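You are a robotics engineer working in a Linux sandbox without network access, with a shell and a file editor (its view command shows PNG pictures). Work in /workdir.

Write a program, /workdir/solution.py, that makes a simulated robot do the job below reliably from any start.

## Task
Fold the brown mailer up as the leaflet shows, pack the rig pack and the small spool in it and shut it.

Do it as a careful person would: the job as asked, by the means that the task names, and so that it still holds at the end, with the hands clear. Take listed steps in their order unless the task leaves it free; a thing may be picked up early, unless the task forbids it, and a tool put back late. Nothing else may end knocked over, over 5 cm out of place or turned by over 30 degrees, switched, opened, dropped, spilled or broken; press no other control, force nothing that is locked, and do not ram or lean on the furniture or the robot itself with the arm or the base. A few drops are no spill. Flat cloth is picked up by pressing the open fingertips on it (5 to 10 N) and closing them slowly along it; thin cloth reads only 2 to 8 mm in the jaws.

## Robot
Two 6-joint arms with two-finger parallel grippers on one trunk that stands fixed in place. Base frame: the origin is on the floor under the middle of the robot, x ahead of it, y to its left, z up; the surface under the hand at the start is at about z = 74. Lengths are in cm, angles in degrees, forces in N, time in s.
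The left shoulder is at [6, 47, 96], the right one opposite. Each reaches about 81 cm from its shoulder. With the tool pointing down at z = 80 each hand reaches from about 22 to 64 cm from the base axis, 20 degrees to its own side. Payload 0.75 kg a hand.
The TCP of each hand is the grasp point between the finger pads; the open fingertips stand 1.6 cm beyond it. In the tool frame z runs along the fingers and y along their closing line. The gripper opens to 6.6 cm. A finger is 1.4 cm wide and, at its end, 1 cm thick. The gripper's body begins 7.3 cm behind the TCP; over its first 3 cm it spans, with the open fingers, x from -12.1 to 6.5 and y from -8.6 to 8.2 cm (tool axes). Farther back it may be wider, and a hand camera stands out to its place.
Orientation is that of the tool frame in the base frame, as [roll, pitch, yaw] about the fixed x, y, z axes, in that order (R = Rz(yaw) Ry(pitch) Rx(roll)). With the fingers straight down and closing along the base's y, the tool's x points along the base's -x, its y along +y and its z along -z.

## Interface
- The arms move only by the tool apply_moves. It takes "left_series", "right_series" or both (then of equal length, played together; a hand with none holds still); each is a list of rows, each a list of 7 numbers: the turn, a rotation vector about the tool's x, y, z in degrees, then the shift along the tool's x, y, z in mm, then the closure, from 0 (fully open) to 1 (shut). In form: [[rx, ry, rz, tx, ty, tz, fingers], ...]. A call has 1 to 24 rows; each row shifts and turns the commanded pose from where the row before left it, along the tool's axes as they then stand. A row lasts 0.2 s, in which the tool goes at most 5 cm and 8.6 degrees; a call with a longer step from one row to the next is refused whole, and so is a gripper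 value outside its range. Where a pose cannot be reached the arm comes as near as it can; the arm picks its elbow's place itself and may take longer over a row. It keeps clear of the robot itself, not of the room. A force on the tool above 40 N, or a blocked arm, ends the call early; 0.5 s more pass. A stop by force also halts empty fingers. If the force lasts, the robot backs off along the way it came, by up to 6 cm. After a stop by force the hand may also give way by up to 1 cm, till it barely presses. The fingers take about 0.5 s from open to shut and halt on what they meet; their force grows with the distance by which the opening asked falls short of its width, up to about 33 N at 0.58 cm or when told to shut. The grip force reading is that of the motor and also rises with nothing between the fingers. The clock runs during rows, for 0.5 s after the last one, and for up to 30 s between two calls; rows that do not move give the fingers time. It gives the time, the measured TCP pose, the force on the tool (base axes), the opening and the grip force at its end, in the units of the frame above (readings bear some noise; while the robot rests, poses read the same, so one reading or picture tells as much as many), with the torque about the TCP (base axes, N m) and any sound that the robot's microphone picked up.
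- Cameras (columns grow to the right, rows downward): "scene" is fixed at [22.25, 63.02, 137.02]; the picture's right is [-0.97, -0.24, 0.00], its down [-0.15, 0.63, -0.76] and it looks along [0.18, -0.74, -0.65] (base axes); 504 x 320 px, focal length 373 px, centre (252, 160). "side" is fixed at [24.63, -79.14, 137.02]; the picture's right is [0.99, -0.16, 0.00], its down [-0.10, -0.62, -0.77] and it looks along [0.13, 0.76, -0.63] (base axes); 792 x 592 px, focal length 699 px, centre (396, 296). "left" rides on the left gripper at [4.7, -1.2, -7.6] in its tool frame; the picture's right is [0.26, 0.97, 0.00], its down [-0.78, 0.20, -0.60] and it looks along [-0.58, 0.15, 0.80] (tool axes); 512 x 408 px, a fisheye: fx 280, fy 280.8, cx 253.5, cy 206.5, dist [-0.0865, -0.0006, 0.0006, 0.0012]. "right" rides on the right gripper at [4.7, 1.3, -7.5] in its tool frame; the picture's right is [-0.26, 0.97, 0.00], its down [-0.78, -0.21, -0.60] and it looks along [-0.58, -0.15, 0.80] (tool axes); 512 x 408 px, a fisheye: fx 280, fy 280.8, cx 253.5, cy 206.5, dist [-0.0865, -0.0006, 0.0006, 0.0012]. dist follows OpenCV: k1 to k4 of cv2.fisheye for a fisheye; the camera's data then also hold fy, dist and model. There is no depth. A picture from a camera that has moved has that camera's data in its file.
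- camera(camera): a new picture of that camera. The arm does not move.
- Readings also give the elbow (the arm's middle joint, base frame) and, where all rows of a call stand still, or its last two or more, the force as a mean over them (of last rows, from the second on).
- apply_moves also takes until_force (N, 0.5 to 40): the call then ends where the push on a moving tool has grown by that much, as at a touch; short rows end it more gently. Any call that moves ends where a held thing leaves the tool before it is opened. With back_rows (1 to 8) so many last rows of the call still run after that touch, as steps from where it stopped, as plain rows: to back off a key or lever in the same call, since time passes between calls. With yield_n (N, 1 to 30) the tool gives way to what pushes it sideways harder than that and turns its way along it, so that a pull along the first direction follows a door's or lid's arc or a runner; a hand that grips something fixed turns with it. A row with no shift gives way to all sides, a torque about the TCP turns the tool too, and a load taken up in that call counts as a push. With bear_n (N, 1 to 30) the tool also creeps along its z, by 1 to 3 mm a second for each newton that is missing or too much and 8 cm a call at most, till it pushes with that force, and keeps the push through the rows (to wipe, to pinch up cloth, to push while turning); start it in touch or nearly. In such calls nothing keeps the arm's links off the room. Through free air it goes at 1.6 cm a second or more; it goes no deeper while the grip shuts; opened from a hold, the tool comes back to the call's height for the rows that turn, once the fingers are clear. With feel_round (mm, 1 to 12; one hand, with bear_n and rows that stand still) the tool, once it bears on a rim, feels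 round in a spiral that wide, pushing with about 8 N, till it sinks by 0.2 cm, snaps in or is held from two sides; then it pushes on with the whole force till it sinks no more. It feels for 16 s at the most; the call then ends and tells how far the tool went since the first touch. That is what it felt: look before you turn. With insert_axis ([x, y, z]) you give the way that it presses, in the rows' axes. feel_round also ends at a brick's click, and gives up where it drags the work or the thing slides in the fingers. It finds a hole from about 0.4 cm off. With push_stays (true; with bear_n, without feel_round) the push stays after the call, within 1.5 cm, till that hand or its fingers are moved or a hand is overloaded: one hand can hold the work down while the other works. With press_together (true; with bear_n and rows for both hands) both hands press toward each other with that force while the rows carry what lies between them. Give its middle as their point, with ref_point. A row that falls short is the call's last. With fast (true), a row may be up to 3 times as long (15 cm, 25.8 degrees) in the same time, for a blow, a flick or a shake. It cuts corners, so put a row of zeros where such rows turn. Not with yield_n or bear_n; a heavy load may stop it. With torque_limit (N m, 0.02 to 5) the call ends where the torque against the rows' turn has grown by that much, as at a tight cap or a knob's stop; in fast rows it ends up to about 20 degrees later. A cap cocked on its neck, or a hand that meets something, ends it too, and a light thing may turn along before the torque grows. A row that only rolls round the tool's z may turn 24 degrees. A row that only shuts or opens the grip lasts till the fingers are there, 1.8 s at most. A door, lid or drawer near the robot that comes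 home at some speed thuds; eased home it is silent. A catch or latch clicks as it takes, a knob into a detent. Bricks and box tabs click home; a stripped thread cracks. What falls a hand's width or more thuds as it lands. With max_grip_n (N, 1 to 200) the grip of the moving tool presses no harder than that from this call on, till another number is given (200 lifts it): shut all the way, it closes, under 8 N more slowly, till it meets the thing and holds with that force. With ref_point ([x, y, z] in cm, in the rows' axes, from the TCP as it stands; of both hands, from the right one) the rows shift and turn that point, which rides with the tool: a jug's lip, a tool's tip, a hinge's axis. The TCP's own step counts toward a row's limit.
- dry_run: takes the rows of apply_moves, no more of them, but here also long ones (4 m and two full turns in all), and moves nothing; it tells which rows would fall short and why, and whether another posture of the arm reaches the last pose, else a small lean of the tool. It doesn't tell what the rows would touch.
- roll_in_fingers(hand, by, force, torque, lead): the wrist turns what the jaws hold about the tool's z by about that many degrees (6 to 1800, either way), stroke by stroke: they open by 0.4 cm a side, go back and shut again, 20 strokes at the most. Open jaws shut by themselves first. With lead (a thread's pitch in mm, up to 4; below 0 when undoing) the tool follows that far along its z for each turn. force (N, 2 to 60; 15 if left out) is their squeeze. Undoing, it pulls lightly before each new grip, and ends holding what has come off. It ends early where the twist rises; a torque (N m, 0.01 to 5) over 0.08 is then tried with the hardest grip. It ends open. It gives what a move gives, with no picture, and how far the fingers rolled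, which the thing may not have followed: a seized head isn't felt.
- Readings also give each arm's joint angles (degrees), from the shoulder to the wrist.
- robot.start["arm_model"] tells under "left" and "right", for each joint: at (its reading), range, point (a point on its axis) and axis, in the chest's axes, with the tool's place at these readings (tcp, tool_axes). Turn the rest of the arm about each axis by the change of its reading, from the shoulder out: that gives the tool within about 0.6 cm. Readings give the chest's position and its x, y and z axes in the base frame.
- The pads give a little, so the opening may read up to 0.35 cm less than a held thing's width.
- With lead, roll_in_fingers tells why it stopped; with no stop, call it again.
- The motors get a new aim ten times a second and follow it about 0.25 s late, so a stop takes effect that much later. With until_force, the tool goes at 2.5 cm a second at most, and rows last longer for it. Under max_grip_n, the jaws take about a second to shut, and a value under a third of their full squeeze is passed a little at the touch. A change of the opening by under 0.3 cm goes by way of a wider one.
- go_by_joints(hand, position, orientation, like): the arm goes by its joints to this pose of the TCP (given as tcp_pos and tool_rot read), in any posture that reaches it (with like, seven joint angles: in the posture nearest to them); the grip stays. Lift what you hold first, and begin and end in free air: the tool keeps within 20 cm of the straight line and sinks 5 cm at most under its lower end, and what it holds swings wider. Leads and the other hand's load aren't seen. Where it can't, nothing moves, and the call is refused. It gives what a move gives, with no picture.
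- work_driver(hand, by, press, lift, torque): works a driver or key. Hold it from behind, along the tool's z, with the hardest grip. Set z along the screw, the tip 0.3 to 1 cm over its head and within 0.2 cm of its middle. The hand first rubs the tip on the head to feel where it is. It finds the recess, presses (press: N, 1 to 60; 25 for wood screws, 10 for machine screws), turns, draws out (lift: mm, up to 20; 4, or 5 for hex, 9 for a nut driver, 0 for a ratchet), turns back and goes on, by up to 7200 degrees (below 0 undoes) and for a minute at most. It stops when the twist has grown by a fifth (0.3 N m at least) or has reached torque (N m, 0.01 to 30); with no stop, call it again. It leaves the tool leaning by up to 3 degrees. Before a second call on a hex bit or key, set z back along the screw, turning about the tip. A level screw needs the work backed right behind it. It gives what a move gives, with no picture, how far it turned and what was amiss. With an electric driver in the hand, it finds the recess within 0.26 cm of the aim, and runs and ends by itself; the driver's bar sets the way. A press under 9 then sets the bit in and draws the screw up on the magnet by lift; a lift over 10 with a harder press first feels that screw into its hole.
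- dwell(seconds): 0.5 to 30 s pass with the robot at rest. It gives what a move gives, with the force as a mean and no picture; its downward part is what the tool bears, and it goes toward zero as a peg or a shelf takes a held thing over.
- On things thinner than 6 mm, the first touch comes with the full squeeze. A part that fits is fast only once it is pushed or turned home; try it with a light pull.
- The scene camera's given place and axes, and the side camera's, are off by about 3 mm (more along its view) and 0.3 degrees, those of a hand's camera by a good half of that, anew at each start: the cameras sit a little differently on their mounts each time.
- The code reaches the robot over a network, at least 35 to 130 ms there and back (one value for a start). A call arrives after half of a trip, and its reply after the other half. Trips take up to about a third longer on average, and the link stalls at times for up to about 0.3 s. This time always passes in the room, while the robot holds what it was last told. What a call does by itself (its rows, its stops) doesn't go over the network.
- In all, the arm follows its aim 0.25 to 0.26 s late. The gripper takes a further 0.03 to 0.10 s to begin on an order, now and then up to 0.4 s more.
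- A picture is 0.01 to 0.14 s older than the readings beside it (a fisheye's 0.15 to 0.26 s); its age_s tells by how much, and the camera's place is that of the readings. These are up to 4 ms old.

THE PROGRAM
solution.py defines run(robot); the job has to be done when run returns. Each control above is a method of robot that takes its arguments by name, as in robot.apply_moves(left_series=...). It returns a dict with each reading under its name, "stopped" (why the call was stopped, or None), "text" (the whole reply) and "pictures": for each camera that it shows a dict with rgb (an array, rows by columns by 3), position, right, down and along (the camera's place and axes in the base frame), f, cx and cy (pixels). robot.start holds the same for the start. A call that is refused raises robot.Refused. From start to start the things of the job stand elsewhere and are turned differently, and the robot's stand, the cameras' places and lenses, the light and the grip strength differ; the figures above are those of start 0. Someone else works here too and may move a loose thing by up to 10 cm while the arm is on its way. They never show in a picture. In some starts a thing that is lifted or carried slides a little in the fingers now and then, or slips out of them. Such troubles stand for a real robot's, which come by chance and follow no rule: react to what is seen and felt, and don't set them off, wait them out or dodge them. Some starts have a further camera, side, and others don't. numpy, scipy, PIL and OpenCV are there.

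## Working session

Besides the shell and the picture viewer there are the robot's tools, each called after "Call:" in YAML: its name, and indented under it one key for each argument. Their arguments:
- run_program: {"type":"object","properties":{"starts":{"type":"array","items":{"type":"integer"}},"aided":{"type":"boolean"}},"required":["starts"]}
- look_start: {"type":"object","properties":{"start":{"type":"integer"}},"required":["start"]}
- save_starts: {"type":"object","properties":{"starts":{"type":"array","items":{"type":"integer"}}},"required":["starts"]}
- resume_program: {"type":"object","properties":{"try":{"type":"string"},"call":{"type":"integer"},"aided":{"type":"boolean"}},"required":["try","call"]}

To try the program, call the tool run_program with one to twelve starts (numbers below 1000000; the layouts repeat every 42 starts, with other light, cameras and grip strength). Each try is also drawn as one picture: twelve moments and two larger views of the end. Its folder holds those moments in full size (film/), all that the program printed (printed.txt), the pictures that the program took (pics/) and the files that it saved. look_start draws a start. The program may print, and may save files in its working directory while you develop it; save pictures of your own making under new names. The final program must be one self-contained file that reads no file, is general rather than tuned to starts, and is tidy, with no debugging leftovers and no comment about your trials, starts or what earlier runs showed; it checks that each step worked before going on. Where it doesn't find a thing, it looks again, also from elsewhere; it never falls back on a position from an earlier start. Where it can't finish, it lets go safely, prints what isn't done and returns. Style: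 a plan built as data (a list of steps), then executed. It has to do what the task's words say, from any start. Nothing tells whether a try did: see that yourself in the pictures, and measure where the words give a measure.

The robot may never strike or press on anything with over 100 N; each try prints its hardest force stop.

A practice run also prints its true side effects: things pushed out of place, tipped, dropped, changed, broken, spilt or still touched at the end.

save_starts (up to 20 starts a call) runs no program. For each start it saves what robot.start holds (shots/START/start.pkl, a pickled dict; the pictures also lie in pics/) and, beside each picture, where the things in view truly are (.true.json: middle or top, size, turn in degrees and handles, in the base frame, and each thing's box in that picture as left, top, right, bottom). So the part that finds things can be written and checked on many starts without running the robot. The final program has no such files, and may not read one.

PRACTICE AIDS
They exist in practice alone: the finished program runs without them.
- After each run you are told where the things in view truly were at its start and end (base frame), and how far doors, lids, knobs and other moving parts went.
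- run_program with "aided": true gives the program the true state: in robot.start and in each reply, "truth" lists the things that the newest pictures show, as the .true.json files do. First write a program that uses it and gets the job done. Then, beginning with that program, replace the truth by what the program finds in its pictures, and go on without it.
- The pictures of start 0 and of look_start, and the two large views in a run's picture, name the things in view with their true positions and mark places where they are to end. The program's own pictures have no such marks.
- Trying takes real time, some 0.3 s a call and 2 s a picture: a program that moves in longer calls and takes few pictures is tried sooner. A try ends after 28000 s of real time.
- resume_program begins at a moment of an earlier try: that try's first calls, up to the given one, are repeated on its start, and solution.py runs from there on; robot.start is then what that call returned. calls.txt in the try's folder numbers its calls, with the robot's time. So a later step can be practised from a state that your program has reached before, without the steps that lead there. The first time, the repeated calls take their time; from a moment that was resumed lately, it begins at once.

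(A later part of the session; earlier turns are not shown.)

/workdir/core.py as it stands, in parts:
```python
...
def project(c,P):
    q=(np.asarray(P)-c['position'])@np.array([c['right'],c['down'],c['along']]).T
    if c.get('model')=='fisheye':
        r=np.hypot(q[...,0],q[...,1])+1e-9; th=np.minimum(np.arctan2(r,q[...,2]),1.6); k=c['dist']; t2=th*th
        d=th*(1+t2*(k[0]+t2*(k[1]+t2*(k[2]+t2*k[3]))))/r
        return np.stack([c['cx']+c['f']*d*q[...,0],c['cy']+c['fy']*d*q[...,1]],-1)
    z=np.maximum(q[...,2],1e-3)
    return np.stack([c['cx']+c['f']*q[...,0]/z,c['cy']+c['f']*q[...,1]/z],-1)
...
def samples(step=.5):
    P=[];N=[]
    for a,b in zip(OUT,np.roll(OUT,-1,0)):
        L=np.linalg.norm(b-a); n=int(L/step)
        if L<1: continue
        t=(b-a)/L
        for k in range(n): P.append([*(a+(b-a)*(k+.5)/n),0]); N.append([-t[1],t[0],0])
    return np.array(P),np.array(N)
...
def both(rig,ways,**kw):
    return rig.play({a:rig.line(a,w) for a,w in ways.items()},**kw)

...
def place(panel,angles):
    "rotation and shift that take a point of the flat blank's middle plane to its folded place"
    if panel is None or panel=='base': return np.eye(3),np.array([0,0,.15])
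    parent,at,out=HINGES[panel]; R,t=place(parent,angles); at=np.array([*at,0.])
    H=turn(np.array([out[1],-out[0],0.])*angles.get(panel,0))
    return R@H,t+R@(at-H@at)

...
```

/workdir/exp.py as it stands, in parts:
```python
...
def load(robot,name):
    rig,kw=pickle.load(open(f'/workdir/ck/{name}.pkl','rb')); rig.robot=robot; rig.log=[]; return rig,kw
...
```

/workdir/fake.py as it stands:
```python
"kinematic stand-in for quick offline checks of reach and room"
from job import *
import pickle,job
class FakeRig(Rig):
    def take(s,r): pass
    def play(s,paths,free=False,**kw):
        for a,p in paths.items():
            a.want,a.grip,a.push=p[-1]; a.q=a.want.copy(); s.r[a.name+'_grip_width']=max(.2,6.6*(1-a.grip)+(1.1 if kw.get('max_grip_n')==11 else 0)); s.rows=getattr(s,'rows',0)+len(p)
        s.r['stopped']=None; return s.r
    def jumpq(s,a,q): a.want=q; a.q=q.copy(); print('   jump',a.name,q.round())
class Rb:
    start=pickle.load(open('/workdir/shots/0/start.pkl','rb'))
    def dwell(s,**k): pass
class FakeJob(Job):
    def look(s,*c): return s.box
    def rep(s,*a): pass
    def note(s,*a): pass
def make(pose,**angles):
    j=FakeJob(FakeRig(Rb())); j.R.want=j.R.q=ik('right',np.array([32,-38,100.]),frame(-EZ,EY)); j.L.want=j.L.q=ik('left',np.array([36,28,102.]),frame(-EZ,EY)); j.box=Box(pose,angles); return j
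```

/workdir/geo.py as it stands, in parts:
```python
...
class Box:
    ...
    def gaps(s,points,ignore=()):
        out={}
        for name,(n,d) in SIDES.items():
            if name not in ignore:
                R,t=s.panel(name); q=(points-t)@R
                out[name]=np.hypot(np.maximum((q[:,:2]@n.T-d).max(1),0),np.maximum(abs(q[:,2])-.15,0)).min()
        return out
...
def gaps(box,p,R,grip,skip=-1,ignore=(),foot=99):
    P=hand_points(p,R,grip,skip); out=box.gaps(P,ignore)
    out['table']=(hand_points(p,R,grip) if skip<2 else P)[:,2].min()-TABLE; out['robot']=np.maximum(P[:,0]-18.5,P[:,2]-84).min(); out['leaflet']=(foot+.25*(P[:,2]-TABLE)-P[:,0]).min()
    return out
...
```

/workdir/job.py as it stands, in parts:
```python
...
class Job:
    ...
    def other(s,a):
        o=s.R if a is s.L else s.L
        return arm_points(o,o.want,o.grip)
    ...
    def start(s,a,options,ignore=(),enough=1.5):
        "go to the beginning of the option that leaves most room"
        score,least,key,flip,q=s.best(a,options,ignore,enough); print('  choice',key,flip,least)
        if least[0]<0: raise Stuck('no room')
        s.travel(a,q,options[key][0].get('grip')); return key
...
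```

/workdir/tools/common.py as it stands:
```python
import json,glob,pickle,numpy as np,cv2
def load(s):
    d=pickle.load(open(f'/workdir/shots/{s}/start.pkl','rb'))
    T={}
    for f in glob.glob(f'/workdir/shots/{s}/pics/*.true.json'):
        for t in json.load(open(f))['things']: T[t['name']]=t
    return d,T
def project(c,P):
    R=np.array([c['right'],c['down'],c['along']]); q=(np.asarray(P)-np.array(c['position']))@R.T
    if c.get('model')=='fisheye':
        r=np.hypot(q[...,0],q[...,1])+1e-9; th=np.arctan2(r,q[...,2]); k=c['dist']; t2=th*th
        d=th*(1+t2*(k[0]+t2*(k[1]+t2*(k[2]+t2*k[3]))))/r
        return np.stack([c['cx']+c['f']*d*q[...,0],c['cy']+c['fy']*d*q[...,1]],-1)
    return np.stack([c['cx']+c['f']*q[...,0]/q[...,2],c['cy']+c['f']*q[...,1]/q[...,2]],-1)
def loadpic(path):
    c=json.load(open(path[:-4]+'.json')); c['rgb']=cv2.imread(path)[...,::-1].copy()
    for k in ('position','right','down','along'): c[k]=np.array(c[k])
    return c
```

```bash
mkdir -p /workdir/parts /workdir/old; cd /workdir; cp core.py geo.py job.py exp.py fake.py old/; cat > parts/1_base.py <<'E'
"""Folds the brown mailer, packs the rig pack and the small spool in it and shuts it.

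The job is the list PLAN at the end of this file. Lengths are in cm, angles in degrees,
forces in N. The mailer's own frame has X along its long side, Y toward the lid and Z up,
with the origin on the table under the middle of its base.
"""
import re
from dataclasses import dataclass, field, replace
from functools import cached_property
from itertools import product

import cv2
import numpy as np
from scipy import ndimage
from scipy.optimize import least_squares
from scipy.spatial import cKDTree
from scipy.spatial.transform import Rotation

EX, EY, EZ = np.eye(3)
NOTHING = np.zeros(3)
TABLE = 74.0


class Stuck(Exception):
    """A move could not be made, or did not do what it should."""


# ---------------------------------------------------------------- geometry

def sind(angle):
    return np.sin(np.radians(angle))


def cosd(angle):
    return np.cos(np.radians(angle))


def wrap(angle):
    return (angle + 180) % 360 - 180


def length(v):
    return np.sqrt(np.sum(np.square(v), -1))


def unit(v):
    return v / (length(v)[..., None] + 1e-12)


def heading(azimuth):
    return np.array([cosd(azimuth), sind(azimuth), 0])


def turn(vector):
    """The rotation matrix of a rotation vector."""
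    return cv2.Rodrigues(np.radians(np.asarray(vector, float)))[0]


def turn_of(R):
    return Rotation.from_matrix(R).as_rotvec(degrees=True)


def frame(z, y):
    return np.column_stack([np.cross(y, z), y, z])


def hand_axes(azimuth, tilt, spin, lean=0):
    """Fingers down and closing along spin, then tilted so that the wrist moves toward
    azimuth; lean turns the hand about its closing line and raises its wide side."""
    return turn(heading(azimuth + 90) * tilt) @ frame(-EZ, heading(spin)) @ turn(-EY * lean)


# ---------------------------------------------------------------- the arms

SHOULDER = {'left': np.array([6., 47, 96]), 'right': np.array([6., -47, 96])}
MIRROR = {'left': -1, 'right': 1}
UPPER_ARM, FOREARM, HAND, TIP, OPEN = np.array([5.955, 0, 30]), 30., 19.97, 1.6, 6.6
TOOL = np.array([[0, 0, 1.], [0, 1, 0], [-1, 0, 0]])
LOWEST = np.array([-175, -104, 2, -175, -105, -175.])
HIGHEST = np.array([175, 70, 178, 175, 126, 175.])
STIFFNESS = np.array([2.6, 4.4, 5.5, .9, 1.7, .5])


def chain(hand, q):
    """The axis of each joint, a point on each axis, and the tool's axes."""
    s = MIRROR[hand]
    waist = turn(EZ * s * q[0])
    fore = waist @ turn(EY * (q[1] + q[2] - 90))
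    rolled = fore @ turn(EX * s * q[3])
    R = rolled @ turn(EY * q[4]) @ turn(EX * s * q[5]) @ TOOL
    shoulder = SHOULDER[hand]
    elbow = shoulder + waist @ turn(EY * q[1]) @ UPPER_ARM
    wrist = elbow + FOREARM * fore[:, 0]
    axes = [s * EZ, waist[:, 1], waist[:, 1], s * fore[:, 0], rolled[:, 1], s * R[:, 2]]
    return np.array(axes), np.array([shoulder, shoulder, elbow, wrist, wrist, wrist]), R


def tool_pose(hand, q):
    _, points, R = chain(hand, q)
    return points[3] + HAND * R[:, 2], R


def flipped(q):
    """The other wrist posture for the same tool pose."""
    return np.r_[q[:3], wrap(q[3] + 180), -q[4], wrap(q[5] + 180)]


def joints_for(hand, p, R, near=None):
    s, upper = MIRROR[hand], length(UPPER_ARM)
    crank = np.degrees(np.arctan2(UPPER_ARM[0], UPPER_ARM[2]))
    wrist = p - HAND * R[:, 2] - SHOULDER[hand]
    far = length(wrist)
    if not 5 < far < upper + FOREARM - .04:
        return None
    waist = np.degrees(np.arctan2(wrist[1], wrist[0]))
    rise = np.arcsin(wrist[2] / far) + np.arccos((upper**2 + far**2 - FOREARM**2) / (2 * upper * far))
    shoulder = 90 - crank - np.degrees(rise)
    elbow = 180 + crank - np.degrees(np.arccos((upper**2 + FOREARM**2 - far**2) / (2 * upper * FOREARM)))
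    M = (turn(EZ * waist) @ turn(EY * (shoulder + elbow - 90))).T @ R @ TOOL.T
    rest = [s * np.arctan2(M[1, 0], -M[2, 0]), np.arccos(min(1, max(-1, M[0, 0]))), s * np.arctan2(M[0, 1], M[0, 2])]
    q = np.r_[s * waist, shoulder, elbow, np.degrees(rest)]
    if near is None:
        return q
    return near + min(wrap(q - near), wrap(flipped(q) - near), key=lambda d: abs(d).sum())


def leeway(postures):
    """Degrees left to a joint's limit, a stretched elbow or a straight wrist."""
    Q = np.atleast_2d(postures)
    return min((Q - LOWEST).min(), (HIGHEST - Q).min(), Q[:, 2].min() - 18, abs(Q[:, 4]).min() - 10) - 2


@dataclass
class Way:
    """A pose of the fingertips to go through. What is left out stays as it was."""
    p: np.ndarray = None
    R: np.ndarray = None
    gap: float = None
    push: np.ndarray = None
    rows: int = 1
    step: float = 3.
    box: 'Box' = None       # the mailer as it will be by then
    touch: float = 6.5      # so much of the fingers may touch it


class Arm:
    """One arm: what it reads, what it was told, and how it strays from both."""
    DOUBT = np.array([2, 1, 1, 4, 4, 4, .7, .7, .7, .18, .18, .18])

    def __init__(self, name, reply):
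        self.name = name
        self.errors = np.zeros(12)          # of the joints, the shoulder's place and the camera's
        self.read(reply)
        self.aim, self.want = self.read_pose, self.q
        self.gap, self.push = OPEN, NOTHING
        self.last_way = np.zeros(6)         # the direction in which each joint last moved
        self.extra_lag, self.samples = np.zeros((2, 6)), np.ones((2, 6))

    def read(self, reply):
        angles = Rotation.from_euler('xyz', reply[self.name + '_tool_rot'], degrees=True)
        self.read_pose = np.array(reply[self.name + '_tcp_pos']), angles.as_matrix()
        self.width = reply[self.name + '_grip_width']
        self.force = np.array(reply[self.name + '_ft_force'])
        self.q = np.delete(reply[self.name + '_joint angles'], 2)
        finer = joints_for(self.name, *self.read_pose, self.q)
        if finer is not None and abs(finer - self.q).max() < .3:
            self.q = finer

    def pose(self, q, errors=None):
        """The true fingertip place and tool axes at the read joint angles q."""
        errors = self.errors if errors is None else errors
        p, R = tool_pose(self.name, q + errors[:6])
        return p + errors[6:9] + TIP * R[:, 2], R

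    def posture(self, p, R, near=None):
        near = None if near is None else near + self.errors[:6]
        q = joints_for(self.name, p - self.errors[6:9] - TIP * R[:, 2], R, near)
        return None if q is None else q - self.errors[:6]

    def higher(self, q, rise):
        """The same wrist angles with the wrist higher, drawn in where the arm would be stretched."""
        if rise == 0:
            return q
        _, points, R = chain(self.name, q)
        wrist = points[3] - points[0] + rise * EZ
        wrist[:2] *= min(1, np.sqrt(max(56**2 - wrist[2]**2, 400)) / length(wrist[:2]))
        return np.r_[joints_for(self.name, wrist + points[0] + HAND * R[:, 2], R)[:3], q[3:]]

    def filled(self, ways):
        last = Way(*self.pose(self.want), self.gap, self.push)
        for way in ways:
            kept = {key: getattr(last, key) for key in ('p', 'R', 'gap', 'push') if getattr(way, key) is None}
            last = replace(way, **kept)
            yield last

    def path(self, ways, swing=6.):
        """Rows of (joint angles, opening, push) along straight lines through the ways."""
        (p, R), q, push, rows = self.pose(self.want), self.want, self.push, []
        for way in self.filled(ways):
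            vector = turn_of(R.T @ way.R)
            n = int(np.ceil(max(way.rows, length(way.p - p) / way.step, length(vector) / swing) - 1e-6))
            for part in np.arange(1, n + 1) / n:
                q = self.posture(p + (way.p - p) * part, R @ turn(vector * part), q)
                if q is None or (q < LOWEST + 1).any() or (q > HIGHEST - 1).any():
                    raise Stuck(f'the {self.name} arm does not reach')
                rows.append((q, way.gap, push + (way.push - push) * part))
            p, R, push = way.p, way.R, way.push
        return rows

    def commands(self, path):
        """Joint commands that make up for the soft joints' sag and friction and give the push."""
        at, way, out = self.q, self.last_way, []
        for q, _, push in path:
            moves = abs(q - at) > .08
            way, at = np.where(moves, np.sign(q - at), way), np.where(moves, q, at)
            axes, points, R = chain(self.name, q)
            torque = lambda place, force: (axes * np.cross(place - points, force)).sum(1) / 100
            masses = [(1, .79, points[1] + .69 * (points[2] - points[1])),
                      (2, .74, points[2] + .62 * (points[3] - points[2])), (5, .75, points[3] + R @ [-.5, 0, 8.5])]
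            weight = sum(torque(place, -9.81 * kg * EZ) * (np.arange(6) <= link) for link, kg, place in masses)
            sag = np.array([0, .15, .35, 0, 0, 0]) + weight * [0, .17, 0, .7, .5, 0]
            friction = np.array([.17, .55 + .08 * abs(weight[1]), .45, .22, .22, .22])
            lead = way * max(0, 1 - length(push) / 8)
            lag = sag - lead * friction + self.extra_lag[0] * (1 + lead) / 2 + self.extra_lag[1] * (1 - lead) / 2
            out.append((q - lag + torque(points[3] + HAND * R[:, 2], push) / STIFFNESS, way))
        return out

    def learn(self, before):
        """After a move through free air: note how far each joint stayed behind."""
        miss = self.q - self.want
        for j in np.flatnonzero(((self.want - before) * self.last_way > .4) & (abs(miss) < 2)):
            side = int(self.last_way[j] < 0)
            self.samples[side, j] += 1
            self.extra_lag[side, j] += miss[j] * max(.25, 1 / self.samples[side, j])


class Rig:
    """Turns paths into calls of the robot."""

    def __init__(self, robot):
        self.robot = robot
        self.arms = {name: Arm(name, robot.start) for name in SHOULDER}
        self.clicks = 0

    def listen(self, reply):
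        self.clicks += len(re.findall('heard.*click', reply['text']))
        return reply

    def take(self, reply):
        for arm in self.arms.values():
            arm.read(reply)
        return self.listen(reply)

    def picture(self, camera):
        return self.listen(self.robot.camera(camera=camera))['pictures'][camera]

    def wait(self, seconds):
        self.take(self.robot.dwell(seconds=seconds))

    def jump(self, arm, q):
        """Go by the joints; this also makes the commanded pose known again after a stop."""
        p, R = tool_pose(arm.name, q)
        angles = Rotation.from_matrix(R).as_euler('xyz', degrees=True)
        reply = self.take(self.robot.go_by_joints(hand=arm.name, position=p.tolist(), orientation=angles.tolist(),
                                                  like=np.insert(q, 2, 0).tolist()))
        arm.aim, arm.want, arm.last_way, arm.push = (p, R), q, np.zeros(6), NOTHING
        if reply['stopped'] or abs(arm.q - q).max() > 12:
            self.give_up([arm], reply['stopped'] or 'the arm took another posture')

    def give_up(self, arms, why):
        for arm in arms:
            arm.aim, arm.want, arm.push = arm.read_pose, arm.q, NOTHING
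        raise Stuck(why)

    def play(self, paths, squeeze=200, free=False, sliding=False):
        """Play the arms' paths together. With sliding, card may slip from between the fingers."""
        count = max(map(len, paths.values()))
        paths = {arm: path + path[-1:] * (count - len(path)) for arm, path in paths.items()}
        commands = {arm: arm.commands(path) for arm, path in paths.items()}
        rows, marks = self.rows(paths, commands)
        for first in range(0, len(marks), 24):
            series = {arm.name + '_series': rows[arm][first:first + 24] for arm in paths}
            reply = self.take(self.robot.apply_moves(max_grip_n=squeeze, **series))
            stopped = reply['stopped'] or ('out of reach' in reply['text'] and 'a row fell short')
            row = re.search(r'row (\d+)', reply['text']) if stopped else None
            i, aims = marks[min(first + (int(row[1]) if row else 24), len(marks)) - 1]
            slid = stopped and sliding and 'left the tool' in stopped
            for arm, path in paths.items():
                if slid:
                    self.jump(arm, commands[arm][i][0])
                else:
                    arm.aim = aims[arm]
                (arm.want, arm.gap, arm.push), arm.last_way = path[i], commands[arm][i][1]
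            if slid:
                eased = {arm: [(arm.want, arm.gap + .3, arm.push)] + path[i + 1:] for arm, path in paths.items()}
                return self.play(eased, squeeze, free, sliding)
            if stopped:
                self.give_up(paths, stopped)
        if free and count > 4:
            for arm, path in paths.items():
                arm.learn(path[-4][0])

    @staticmethod
    def rows(paths, commands):
        """The robot's rows, and for each the index in the paths and the commanded poses after it."""
        rows, marks, aims = {arm: [] for arm in paths}, [], {arm: arm.aim for arm in paths}
        for i in range(len(next(iter(paths.values())))):
            goals = {arm: tool_pose(arm.name, commands[arm][i][0]) for arm in paths}
            size = max(max(length(p - aims[arm][0]) / 4.9, length(turn_of(aims[arm][1].T @ R)) / 8.5)
                       for arm, (p, R) in goals.items())
            for left in range(int(size) + 1, 0, -1):
                for arm, (p, R) in list(aims.items()):
                    vector, shift = turn_of(R.T @ goals[arm][1]) / left, (goals[arm][0] - p) / left
                    closure = np.clip(1 - paths[arm][i][1] / OPEN, 0, 1)
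                    rows[arm].append(np.r_[vector, R.T @ shift * 10, closure].tolist())
                    aims[arm] = p + shift, R @ turn(vector)
                marks.append((i, dict(aims)))
        return rows, marks

    def go(self, arm, *ways, **how):
        self.play({arm: arm.path(ways)}, **how)


E
cat > parts/2_model.py <<'E'
# ---------------------------------------------------------------- shapes

SIDE = {'L': -1, 'R': 1}
CARD = .3


def mirrored(points):
    return [(-x, y) for x, y in points[::-1]]


def blank():
    """The outline of each panel in the flat blank, and the hinges as (parent, point, way out)."""
    halves = {'base': [(8.83, -5.15), (8.83, 5.15)], 'front': [(8.5, -10.95), (8.5, -5.15)],
              'back': [(8.5, 5.15), (8.5, 10.95)], 'lid': [(7.68, 10.95), (7.68, 20.96)],
              'tuck': [(7.3, 20.96), (7.3, 24), (7, 25.1), (6.2, 25.9), (5.1, 26.2)]}
    outlines = {name: half + mirrored(half) for name, half in halves.items()}
    hinges = {'front': ('base', (0, -5.15), (0, -1)), 'back': ('base', (0, 5.15), (0, 1)),
              'lid': ('back', (0, 10.95), (0, 1)), 'tuck': ('lid', (0, 20.96), (0, 1))}
    ear = [(8.5, 5.5), (13.1, 5.5), (13.3, 6), (13.3, 9.2), (10.8, 10.65), (8.5, 10.8)]
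    paired = {'back_ear': ('back', ear), 'front_ear': ('front', [(x, -y) for x, y in ear[::-1]]),
              'outer': ('base', [(8.83, -5.3), (14.62, -5.3), (14.62, 5.3), (8.83, 5.3)]),
              'top': ('outer{}', [(14.62, -4.95), (15.31, -4.95), (15.31, 4.95), (14.62, 4.95)]),
              'inner': ('top{}', [(15.31, -4.92), (20.95, -4.6), (20.95, 4.6), (15.31, 4.92)]),
              'wing': ('lid', [(7.68, 11.1), (9, 11.55), (10.3, 12.4), (11.5, 13.7), (12.7, 15.5), (12.7, 18.65),
                               (7.68, 20.4)])}
    for (name, (parent, points)), (side, sign) in product(paired.items(), SIDE.items()):
        outlines[name + side] = points if sign > 0 else mirrored(points)
        hinges[name + side] = parent.format(side), (sign * points[0][0], 0), (sign, 0)
    return {name: np.array(points, float) for name, points in outlines.items()}, hinges


OUTLINES, HINGES = blank()
PANELS = list(OUTLINES)


def borders():
    """For each panel the lines (nx, ny, -d) that bound it."""
    lines = np.zeros((len(PANELS), 10, 3), np.float32)
    for row, points in zip(lines, OUTLINES.values()):
        out = unit(np.roll(points, -1, 0) - points)[:, ::-1] * [1, -1]
        row[:] = np.resize(np.c_[out, -(out * points).sum(1)], row.shape)
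    return lines


BORDERS = borders()


def beyond(flat, panels=slice(None)):
    """How far points (panel, point, xy) lie outside their panels' outlines."""
    lines = BORDERS[panels]
    return (lines[..., :2] @ np.swapaxes(flat[..., :2], -1, -2) + lines[..., 2:]).max(-2)


def rest_after(angle):
    """Where a crease springs back to after it was held at an angle."""
    return .635 * np.sign(angle) * max(abs(angle) - 15, 0)


class Box:
    """The mailer: its pose (x, y, yaw) and its hinge angles. Three more entries tell how it is
    held: lift, tip (raises the right end) and rock (raises the front)."""

    def __init__(self, pose, angles=()):
        self.pose = np.array(pose, float)
        self.angles = {**dict.fromkeys([*HINGES, 'lift', 'tip', 'rock'], 0.), **dict(angles)}
        tip, rock = self['tip'], self['rock']
        self.R = turn(EZ * self.pose[2]) @ turn([-rock, -tip, 0])
        self.origin = np.r_[self.pose[:2], TABLE + self['lift'] + 8.98 * abs(sind(tip)) + 5.3 * abs(sind(rock))]
        self.placed = {'base': (self.R, self.at(0, 0, CARD / 2))}

    def __getitem__(self, name):
        return self.angles[name]

    def at(self, x, y, z):
        return self.R @ [x, y, z] + self.origin

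    def folded(self, **angles):
        return Box(self.pose, {**self.angles, **angles})

    def moved(self, pose):
        return Box(pose, self.angles)

    def panel(self, name):
        """The rotation and shift that take the flat blank's points to this panel's place."""
        if name not in self.placed:
            parent, (x, y), (dx, dy) = HINGES[name]
            R, shift = self.panel(parent)
            folded = R @ turn([dy * self[name], -dx * self[name], 0])
            self.placed[name] = folded, shift + (R - folded) @ [x, y, 0]
        return self.placed[name]

    def on(self, name, x, y, z=0):
        R, shift = self.panel(name)
        return R @ [x, y, z] + shift

    @cached_property
    def frames(self):
        return tuple(np.array(column, np.float32) for column in zip(*map(self.panel, PANELS)))

    def corners(self):
        return np.vstack([points @ self.panel(name)[0][:, :2].T + self.panel(name)[1]
                          for name, points in OUTLINES.items()])

    def tool(self, *args):
        return self.R @ hand_axes(*args)

    def pinch(self, name, at, azimuth, sign):
        """A hand that lies in a panel's plane and comes from an azimuth of the flat blank."""
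        R = self.panel(name)[0]
        return self.on(name, *at), frame(-R @ heading(azimuth), sign * R[:, 2])

    def distance(self, points, but=()):
        chosen = [i for i, name in enumerate(PANELS) if name not in but]
        R, shift = (column[chosen] for column in self.frames)
        flat = (points.astype(np.float32) - shift[:, None]) @ R
        return np.hypot(np.maximum(beyond(flat, chosen), 0), np.maximum(abs(flat[..., 2]) - CARD / 2, 0)).min()

    def apart(self, other):
        """How far the mailer's ends lie from those of another state."""
        return length(self.pose[:2] - other.pose[:2]) + abs(wrap(self.pose[2] - other.pose[2])) / 5

    def toward(self, *states, count=None):
        """Close states from this one through the given ones."""
        out = []
        for a, b in zip((self,) + states, states):
            move, change = b.pose - a.pose, {name: b[name] - a[name] for name in a.angles}
            n = count or int(max(length(move[:2]) / 1.5, abs(move[2]) / 4, max(map(abs, change.values())) / 5)) + 1
            out += [Box(a.pose + move * part, {name: a[name] + change[name] * part for name in change})
                    for part in np.arange(1, n + 1) / n]
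        return out


def skin(a, b, step):
    """Points on the solid between two rectangles (x0, x1, y0, y1, z)."""
    layers, points = np.linspace(a, b, int(abs(b[4] - a[4]) / step) + 2), []
    for i, (x0, x1, y0, y1, z) in enumerate(layers):
        xs, ys = (np.linspace(lo, hi, int((hi - lo) / step) + 2) for lo, hi in ((x0, x1), (y0, y1)))
        points += [(x, y, z) for x, y in product(xs, ys) if i in (0, len(layers) - 1) or x in (x0, x1) or y in (y0, y1)]
    return np.array(points)


BODY = np.vstack([skin((-2, 2, -7.6, 7.6, -9.4), (-2, 2, -7.6, 7.6, -11.6), 1.4),
                  skin((-3, 3, -2.6, 2.6, -11.6), (-3, 3, -2.6, 2.6, -24), 2.2),
                  skin((3.5, 6.3, -2.3, 2.3, -9), (3.5, 6.6, -2.3, 2.3, -12), 1.6),
                  skin((-10.9, -10.2, -2.3, 2.3, -10), (-12.1, -6, -2.3, 2.3, -12.2), 1.6),
                  skin((-12.1, -3, -2.3, 2.3, -12.6), (-7, -3, -2.3, 2.3, -16.3), 2)])
FINGER = np.vstack([skin((-.67, .67, 0, .85, 0), (-2.4, 2.4, 0, 2.2, -6.3), .9),
                    skin((-2.4, 2.4, 0, 2.3, -7), (-2.2, 2.2, 0, 2.5, -9), 1.3)])
SHUT_FINGERS = np.vstack([FINGER, FINGER * [1, -1, 1]])


def hand_points(p, R, gap, without=-1):
    """Points on the hand, without so much of the fingers' ends."""
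    finger = FINGER[FINGER[:, 2] < -without] + [0, gap / 2, 0]
    return np.vstack([BODY, finger, finger * [1, -1, 1]]) @ R.T + p


def forearm_points(arm, q):
    _, points, _ = chain(arm.name, q + arm.errors[:6])
    return np.linspace(points[3], points[2], 14) + arm.errors[6:9]


def lowest(R, gap=0):
    """How far the fingertips' lowest corner lies under their middle."""
    return .67 * abs(R[2, 0]) + (.8 + gap / 2) * abs(R[2, 1])


def touching(box, name, at, R, off=0):
    """The place from which shut fingers touch a panel's outer face near a point."""
    flat = SHUT_FINGERS @ R.T @ box.panel(name)[0] + [*at, 0]
    over = beyond(flat, PANELS.index(name)) < 0
    return box.on(name, *at, -CARD / 2 - off - flat[over, 2].max())


def behind(edge, inward, up, slope, depth, R, gap=0, off=0):
    """The place from which the leading fingertip touches a sloping plane from behind,
    at some depth under an edge that lies in that plane."""
    normal, along = inward * sind(slope) + up * cosd(slope), np.cross(inward, up)
    across = R[:, 1] * np.sign(R[:, 1] @ inward + 1e-9)
    corners = [across * y + R[:, 0] * x for y in (gap / 2 + .85, gap / 2 if gap else -.85) for x in (-.67, .67)]
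    corner = max(corners, key=lambda c: c @ normal)
    return edge - depth * (up * sind(slope) - inward * cosd(slope)) - off * normal - corner + (corner @ along) * along


E
cat > build.sh <<'E'
#!/bin/bash
cd /workdir; cat parts/[0-9]_*.py > mailer.py
E
chmod +x build.sh; ./build.sh; python - <<'E'
import sys,time,pickle; sys.path.insert(0,'/workdir')
import mailer as m, core, geo, numpy as np
st=pickle.load(open('/workdir/shots/0/start.pkl','rb'))
a=m.Arm('left',st); b=core.Arm('left',st); print(a.q-b.q)
q=a.q+[3,4,-5,20,-10,30]; F=np.array([1.,-3,-12])
print(a.commands([(q,3,F),(q+1,3,0*F)])); print(b.commands([(q,3,F),(q+1,3,0*F)]))
B=m.Box((35,17,-100),dict(back=80,back_earL=50,lid=-20,wingR=30)); C=geo.Box((35,17,-100),dict(back=80,bearL=50,lid=-20,wingR=30))
print(B.panel('back_earL')[1],C.panel('bearL')[1],B.panel('wingR')[1],C.panel('wingR')[1], abs(B.tool(30,20,100,10)-C.tool(30,20,100,10)).max())
P=m.hand_points(B.at(0,0,5),B.tool(30,20,100,10),3,6.5); t=time.time()
for i in range(100): d=B.distance(P)
print(len(P),d,min(C.gaps(P).values()),(time.time()-t)*10,'ms')
t=time.time()
for i in range(1000): a.posture(*a.pose(q),q)
print(time.time()-t,'ms')
E
```

```text
[ 0.   -0.12  0.18 -0.08 -0.16  0.09]
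[(array([57.88, 35.32, 47.07, 19.27, 87.57, 84.79]), array([ 1.,  1., -1.,  1., -1.,  1.])), (array([58.97, 35.95, 47.88, 21.27, 88.92, 86.01]), array([1., 1., 1., 1., 1., 1.]))]
[(array([57.88, 35.32, 47.07, 19.27, 87.57, 84.79]), array([ 1.,  1., -1.,  1., -1.,  1.])), (array([58.97, 35.95, 47.88, 21.27, 88.92, 86.01]), array([1., 1., 1., 1., 1., 1.]))]
[46.03 18.14 67.95] [46.03 18.14 67.95] [38.77 15.29 68.46] [38.77 15.29 68.46] 1.1102230246251565e-16
428 0.88643897 0.8864377054327951 0.9720754623413086 ms
0.31403541564941406 ms
```

```bash
cd /workdir; cat > /tmp/c.py <<'E'
import sys; sys.path.insert(0,'/workdir/tools'); sys.path.insert(0,'/workdir')
from common import *
import core
rows=[]
for s in range(42):
    d,T=load(s); m=T['brown mailer']; Rz=core.turn(core.EZ*m['yaw']); out=[]
    for cam in('scene','side','left'):
        c=d['pictures'][cam]; im=cv2.GaussianBlur(c['rgb'].astype(np.float32),(0,0),.8); S=im.sum(-1); b=(im[...,0]-im[...,2])/(S+30); g=(2*im[...,1]-im[...,0]-im[...,2])/(S+30)
        r=[]
        for k in(-2.5,2.5):
            P=(core.P2+core.N2*k)@Rz.T+[*m['centre'][:2],74.2]; uv=project(c,P).round().astype(int); ok=(uv[:,0]>0)&(uv[:,0]<S.shape[1])&(uv[:,1]>0)&(uv[:,1]<S.shape[0]); uv=uv[ok]
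            v=S[uv[:,1],uv[:,0]]
            if len(v)<20: r+=[0,0,0]; continue
            uv=uv[v>.75*np.percentile(v,85)]; r+=[np.median(x[uv[:,1],uv[:,0]]) for x in(b,g,S)]
        out.append('%5.2f %5.2f %3.0f /%5.2f %5.2f %3.0f'%tuple(r))
    if s%2==0 or s in(27,33,41): print('%2d'%s,' | '.join(out))
E
python /tmp/c.py
```

```text
 0  0.10  0.01 295 /-0.05  0.01 336 |  0.11  0.01 327 /-0.03  0.01 374 |  0.11  0.01 335 /-0.04  0.01 389
 2  0.10  0.02 248 /-0.05  0.01 270 |  0.12  0.01 280 /-0.02  0.01 323 |  0.11  0.00 316 /-0.03  0.01 342
 4  0.15  0.01 295 / 0.01  0.02 346 |  0.16  0.01 318 / 0.01  0.02 350 |  0.16  0.00 357 / 0.02  0.01 385
 6  0.12  0.00 344 /-0.03  0.01 367 |  0.12  0.00 309 /-0.03  0.01 331 |  0.12  0.01 352 /-0.03  0.02 382
 8  0.12  0.01 277 /-0.02  0.02 305 |  0.13  0.01 305 /-0.01  0.02 340 |  0.12  0.02 339 /-0.02  0.03 361
10  0.13  0.00 264 /-0.01  0.01 288 |  0.17 -0.01 298 / 0.02  0.00 325 |  0.12 -0.00 322 /-0.03  0.00 353
12  0.14  0.03 285 /-0.01  0.04 295 |  0.16  0.01 320 / 0.02  0.03 334 |  0.16  0.02 272 / 0.01  0.03 301
14  0.11  0.02 360 /-0.04  0.02 393 |  0.13  0.01 367 /-0.02  0.02 408 |  0.12  0.01 386 /-0.02  0.01 422
16  0.14  0.02 271 /-0.00  0.03 301 |  0.14  0.01 292 /-0.01  0.02 317 |  0.14  0.02 374 /-0.01  0.03 404
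18  0.13  0.01 295 /-0.01  0.01 325 |  0.12  0.01 276 /-0.02  0.02 339 |  0.12  0.02 283 /-0.03  0.02 333
20  0.10  0.02 277 /-0.04  0.01 302 |  0.12  0.01 310 /-0.03  0.02 325 |  0.02  0.01 406 /-0.02  0.01 423
22  0.11  0.03 337 /-0.03  0.03 364 |  0.15  0.01 244 / 0.01  0.02 268 |  0.13  0.02 315 /-0.01  0.03 351
24  0.11  0.02 259 /-0.04  0.02 292 |  0.12  0.00 264 /-0.02  0.01 302 |  0.14  0.03 301 /-0.00  0.03 327
26  0.12  0.03 265 /-0.03  0.03 294 |  0.11  0.02 265 /-0.04  0.02 301 |  0.11  0.02 286 /-0.03  0.03 337
27  0.09  0.03 311 /-0.05  0.03 346 |  0.09  0.03 280 /-0.06  0.02 311 |  0.09  0.03 318 /-0.06  0.03 348
28  0.13  0.01 331 /-0.02  0.02 358 |  0.14  0.01 342 / 0.00  0.01 395 |  0.11  0.02 389 /-0.03  0.02 411
30  0.12  0.01 309 /-0.03  0.01 332 |  0.08  0.03 299 /-0.07  0.02 320 | -0.01  0.02 427 /-0.00  0.02 417
32  0.12  0.01 315 /-0.02  0.01 340 |  0.14 -0.00 273 /-0.00  0.01 310 |  0.12  0.01 302 / 0.01  0.01 303
33  0.09  0.00 288 /-0.05  0.00 334 |  0.10  0.01 287 /-0.04  0.01 324 |  0.11  0.02 296 /-0.04  0.02 329
34  0.09  0.02 321 /-0.06  0.02 345 |  0.13  0.00 271 /-0.01  0.01 298 |  0.14  0.01 351 /-0.01  0.01 386
36  0.08  0.01 233 /-0.07  0.00 267 |  0.08  0.01 230 /-0.06  0.01 268 |  0.09  0.01 272 /-0.05  0.01 315
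38  0.13  0.01 374 /-0.01  0.02 396 |  0.13  0.02 362 /-0.02  0.02 398 |  0.17 -0.00 388 / 0.02  0.00 411
40  0.14  0.01 335 /-0.01  0.02 361 |  0.14  0.01 251 /-0.00  0.02 271 |  0.13  0.02 412 /-0.01  0.02 448
41  0.11  0.00 319 /-0.03  0.00 369 |  0.11  0.01 390 /-0.04  0.01 416 |  0.08  0.02 373 /-0.06  0.01 398
```

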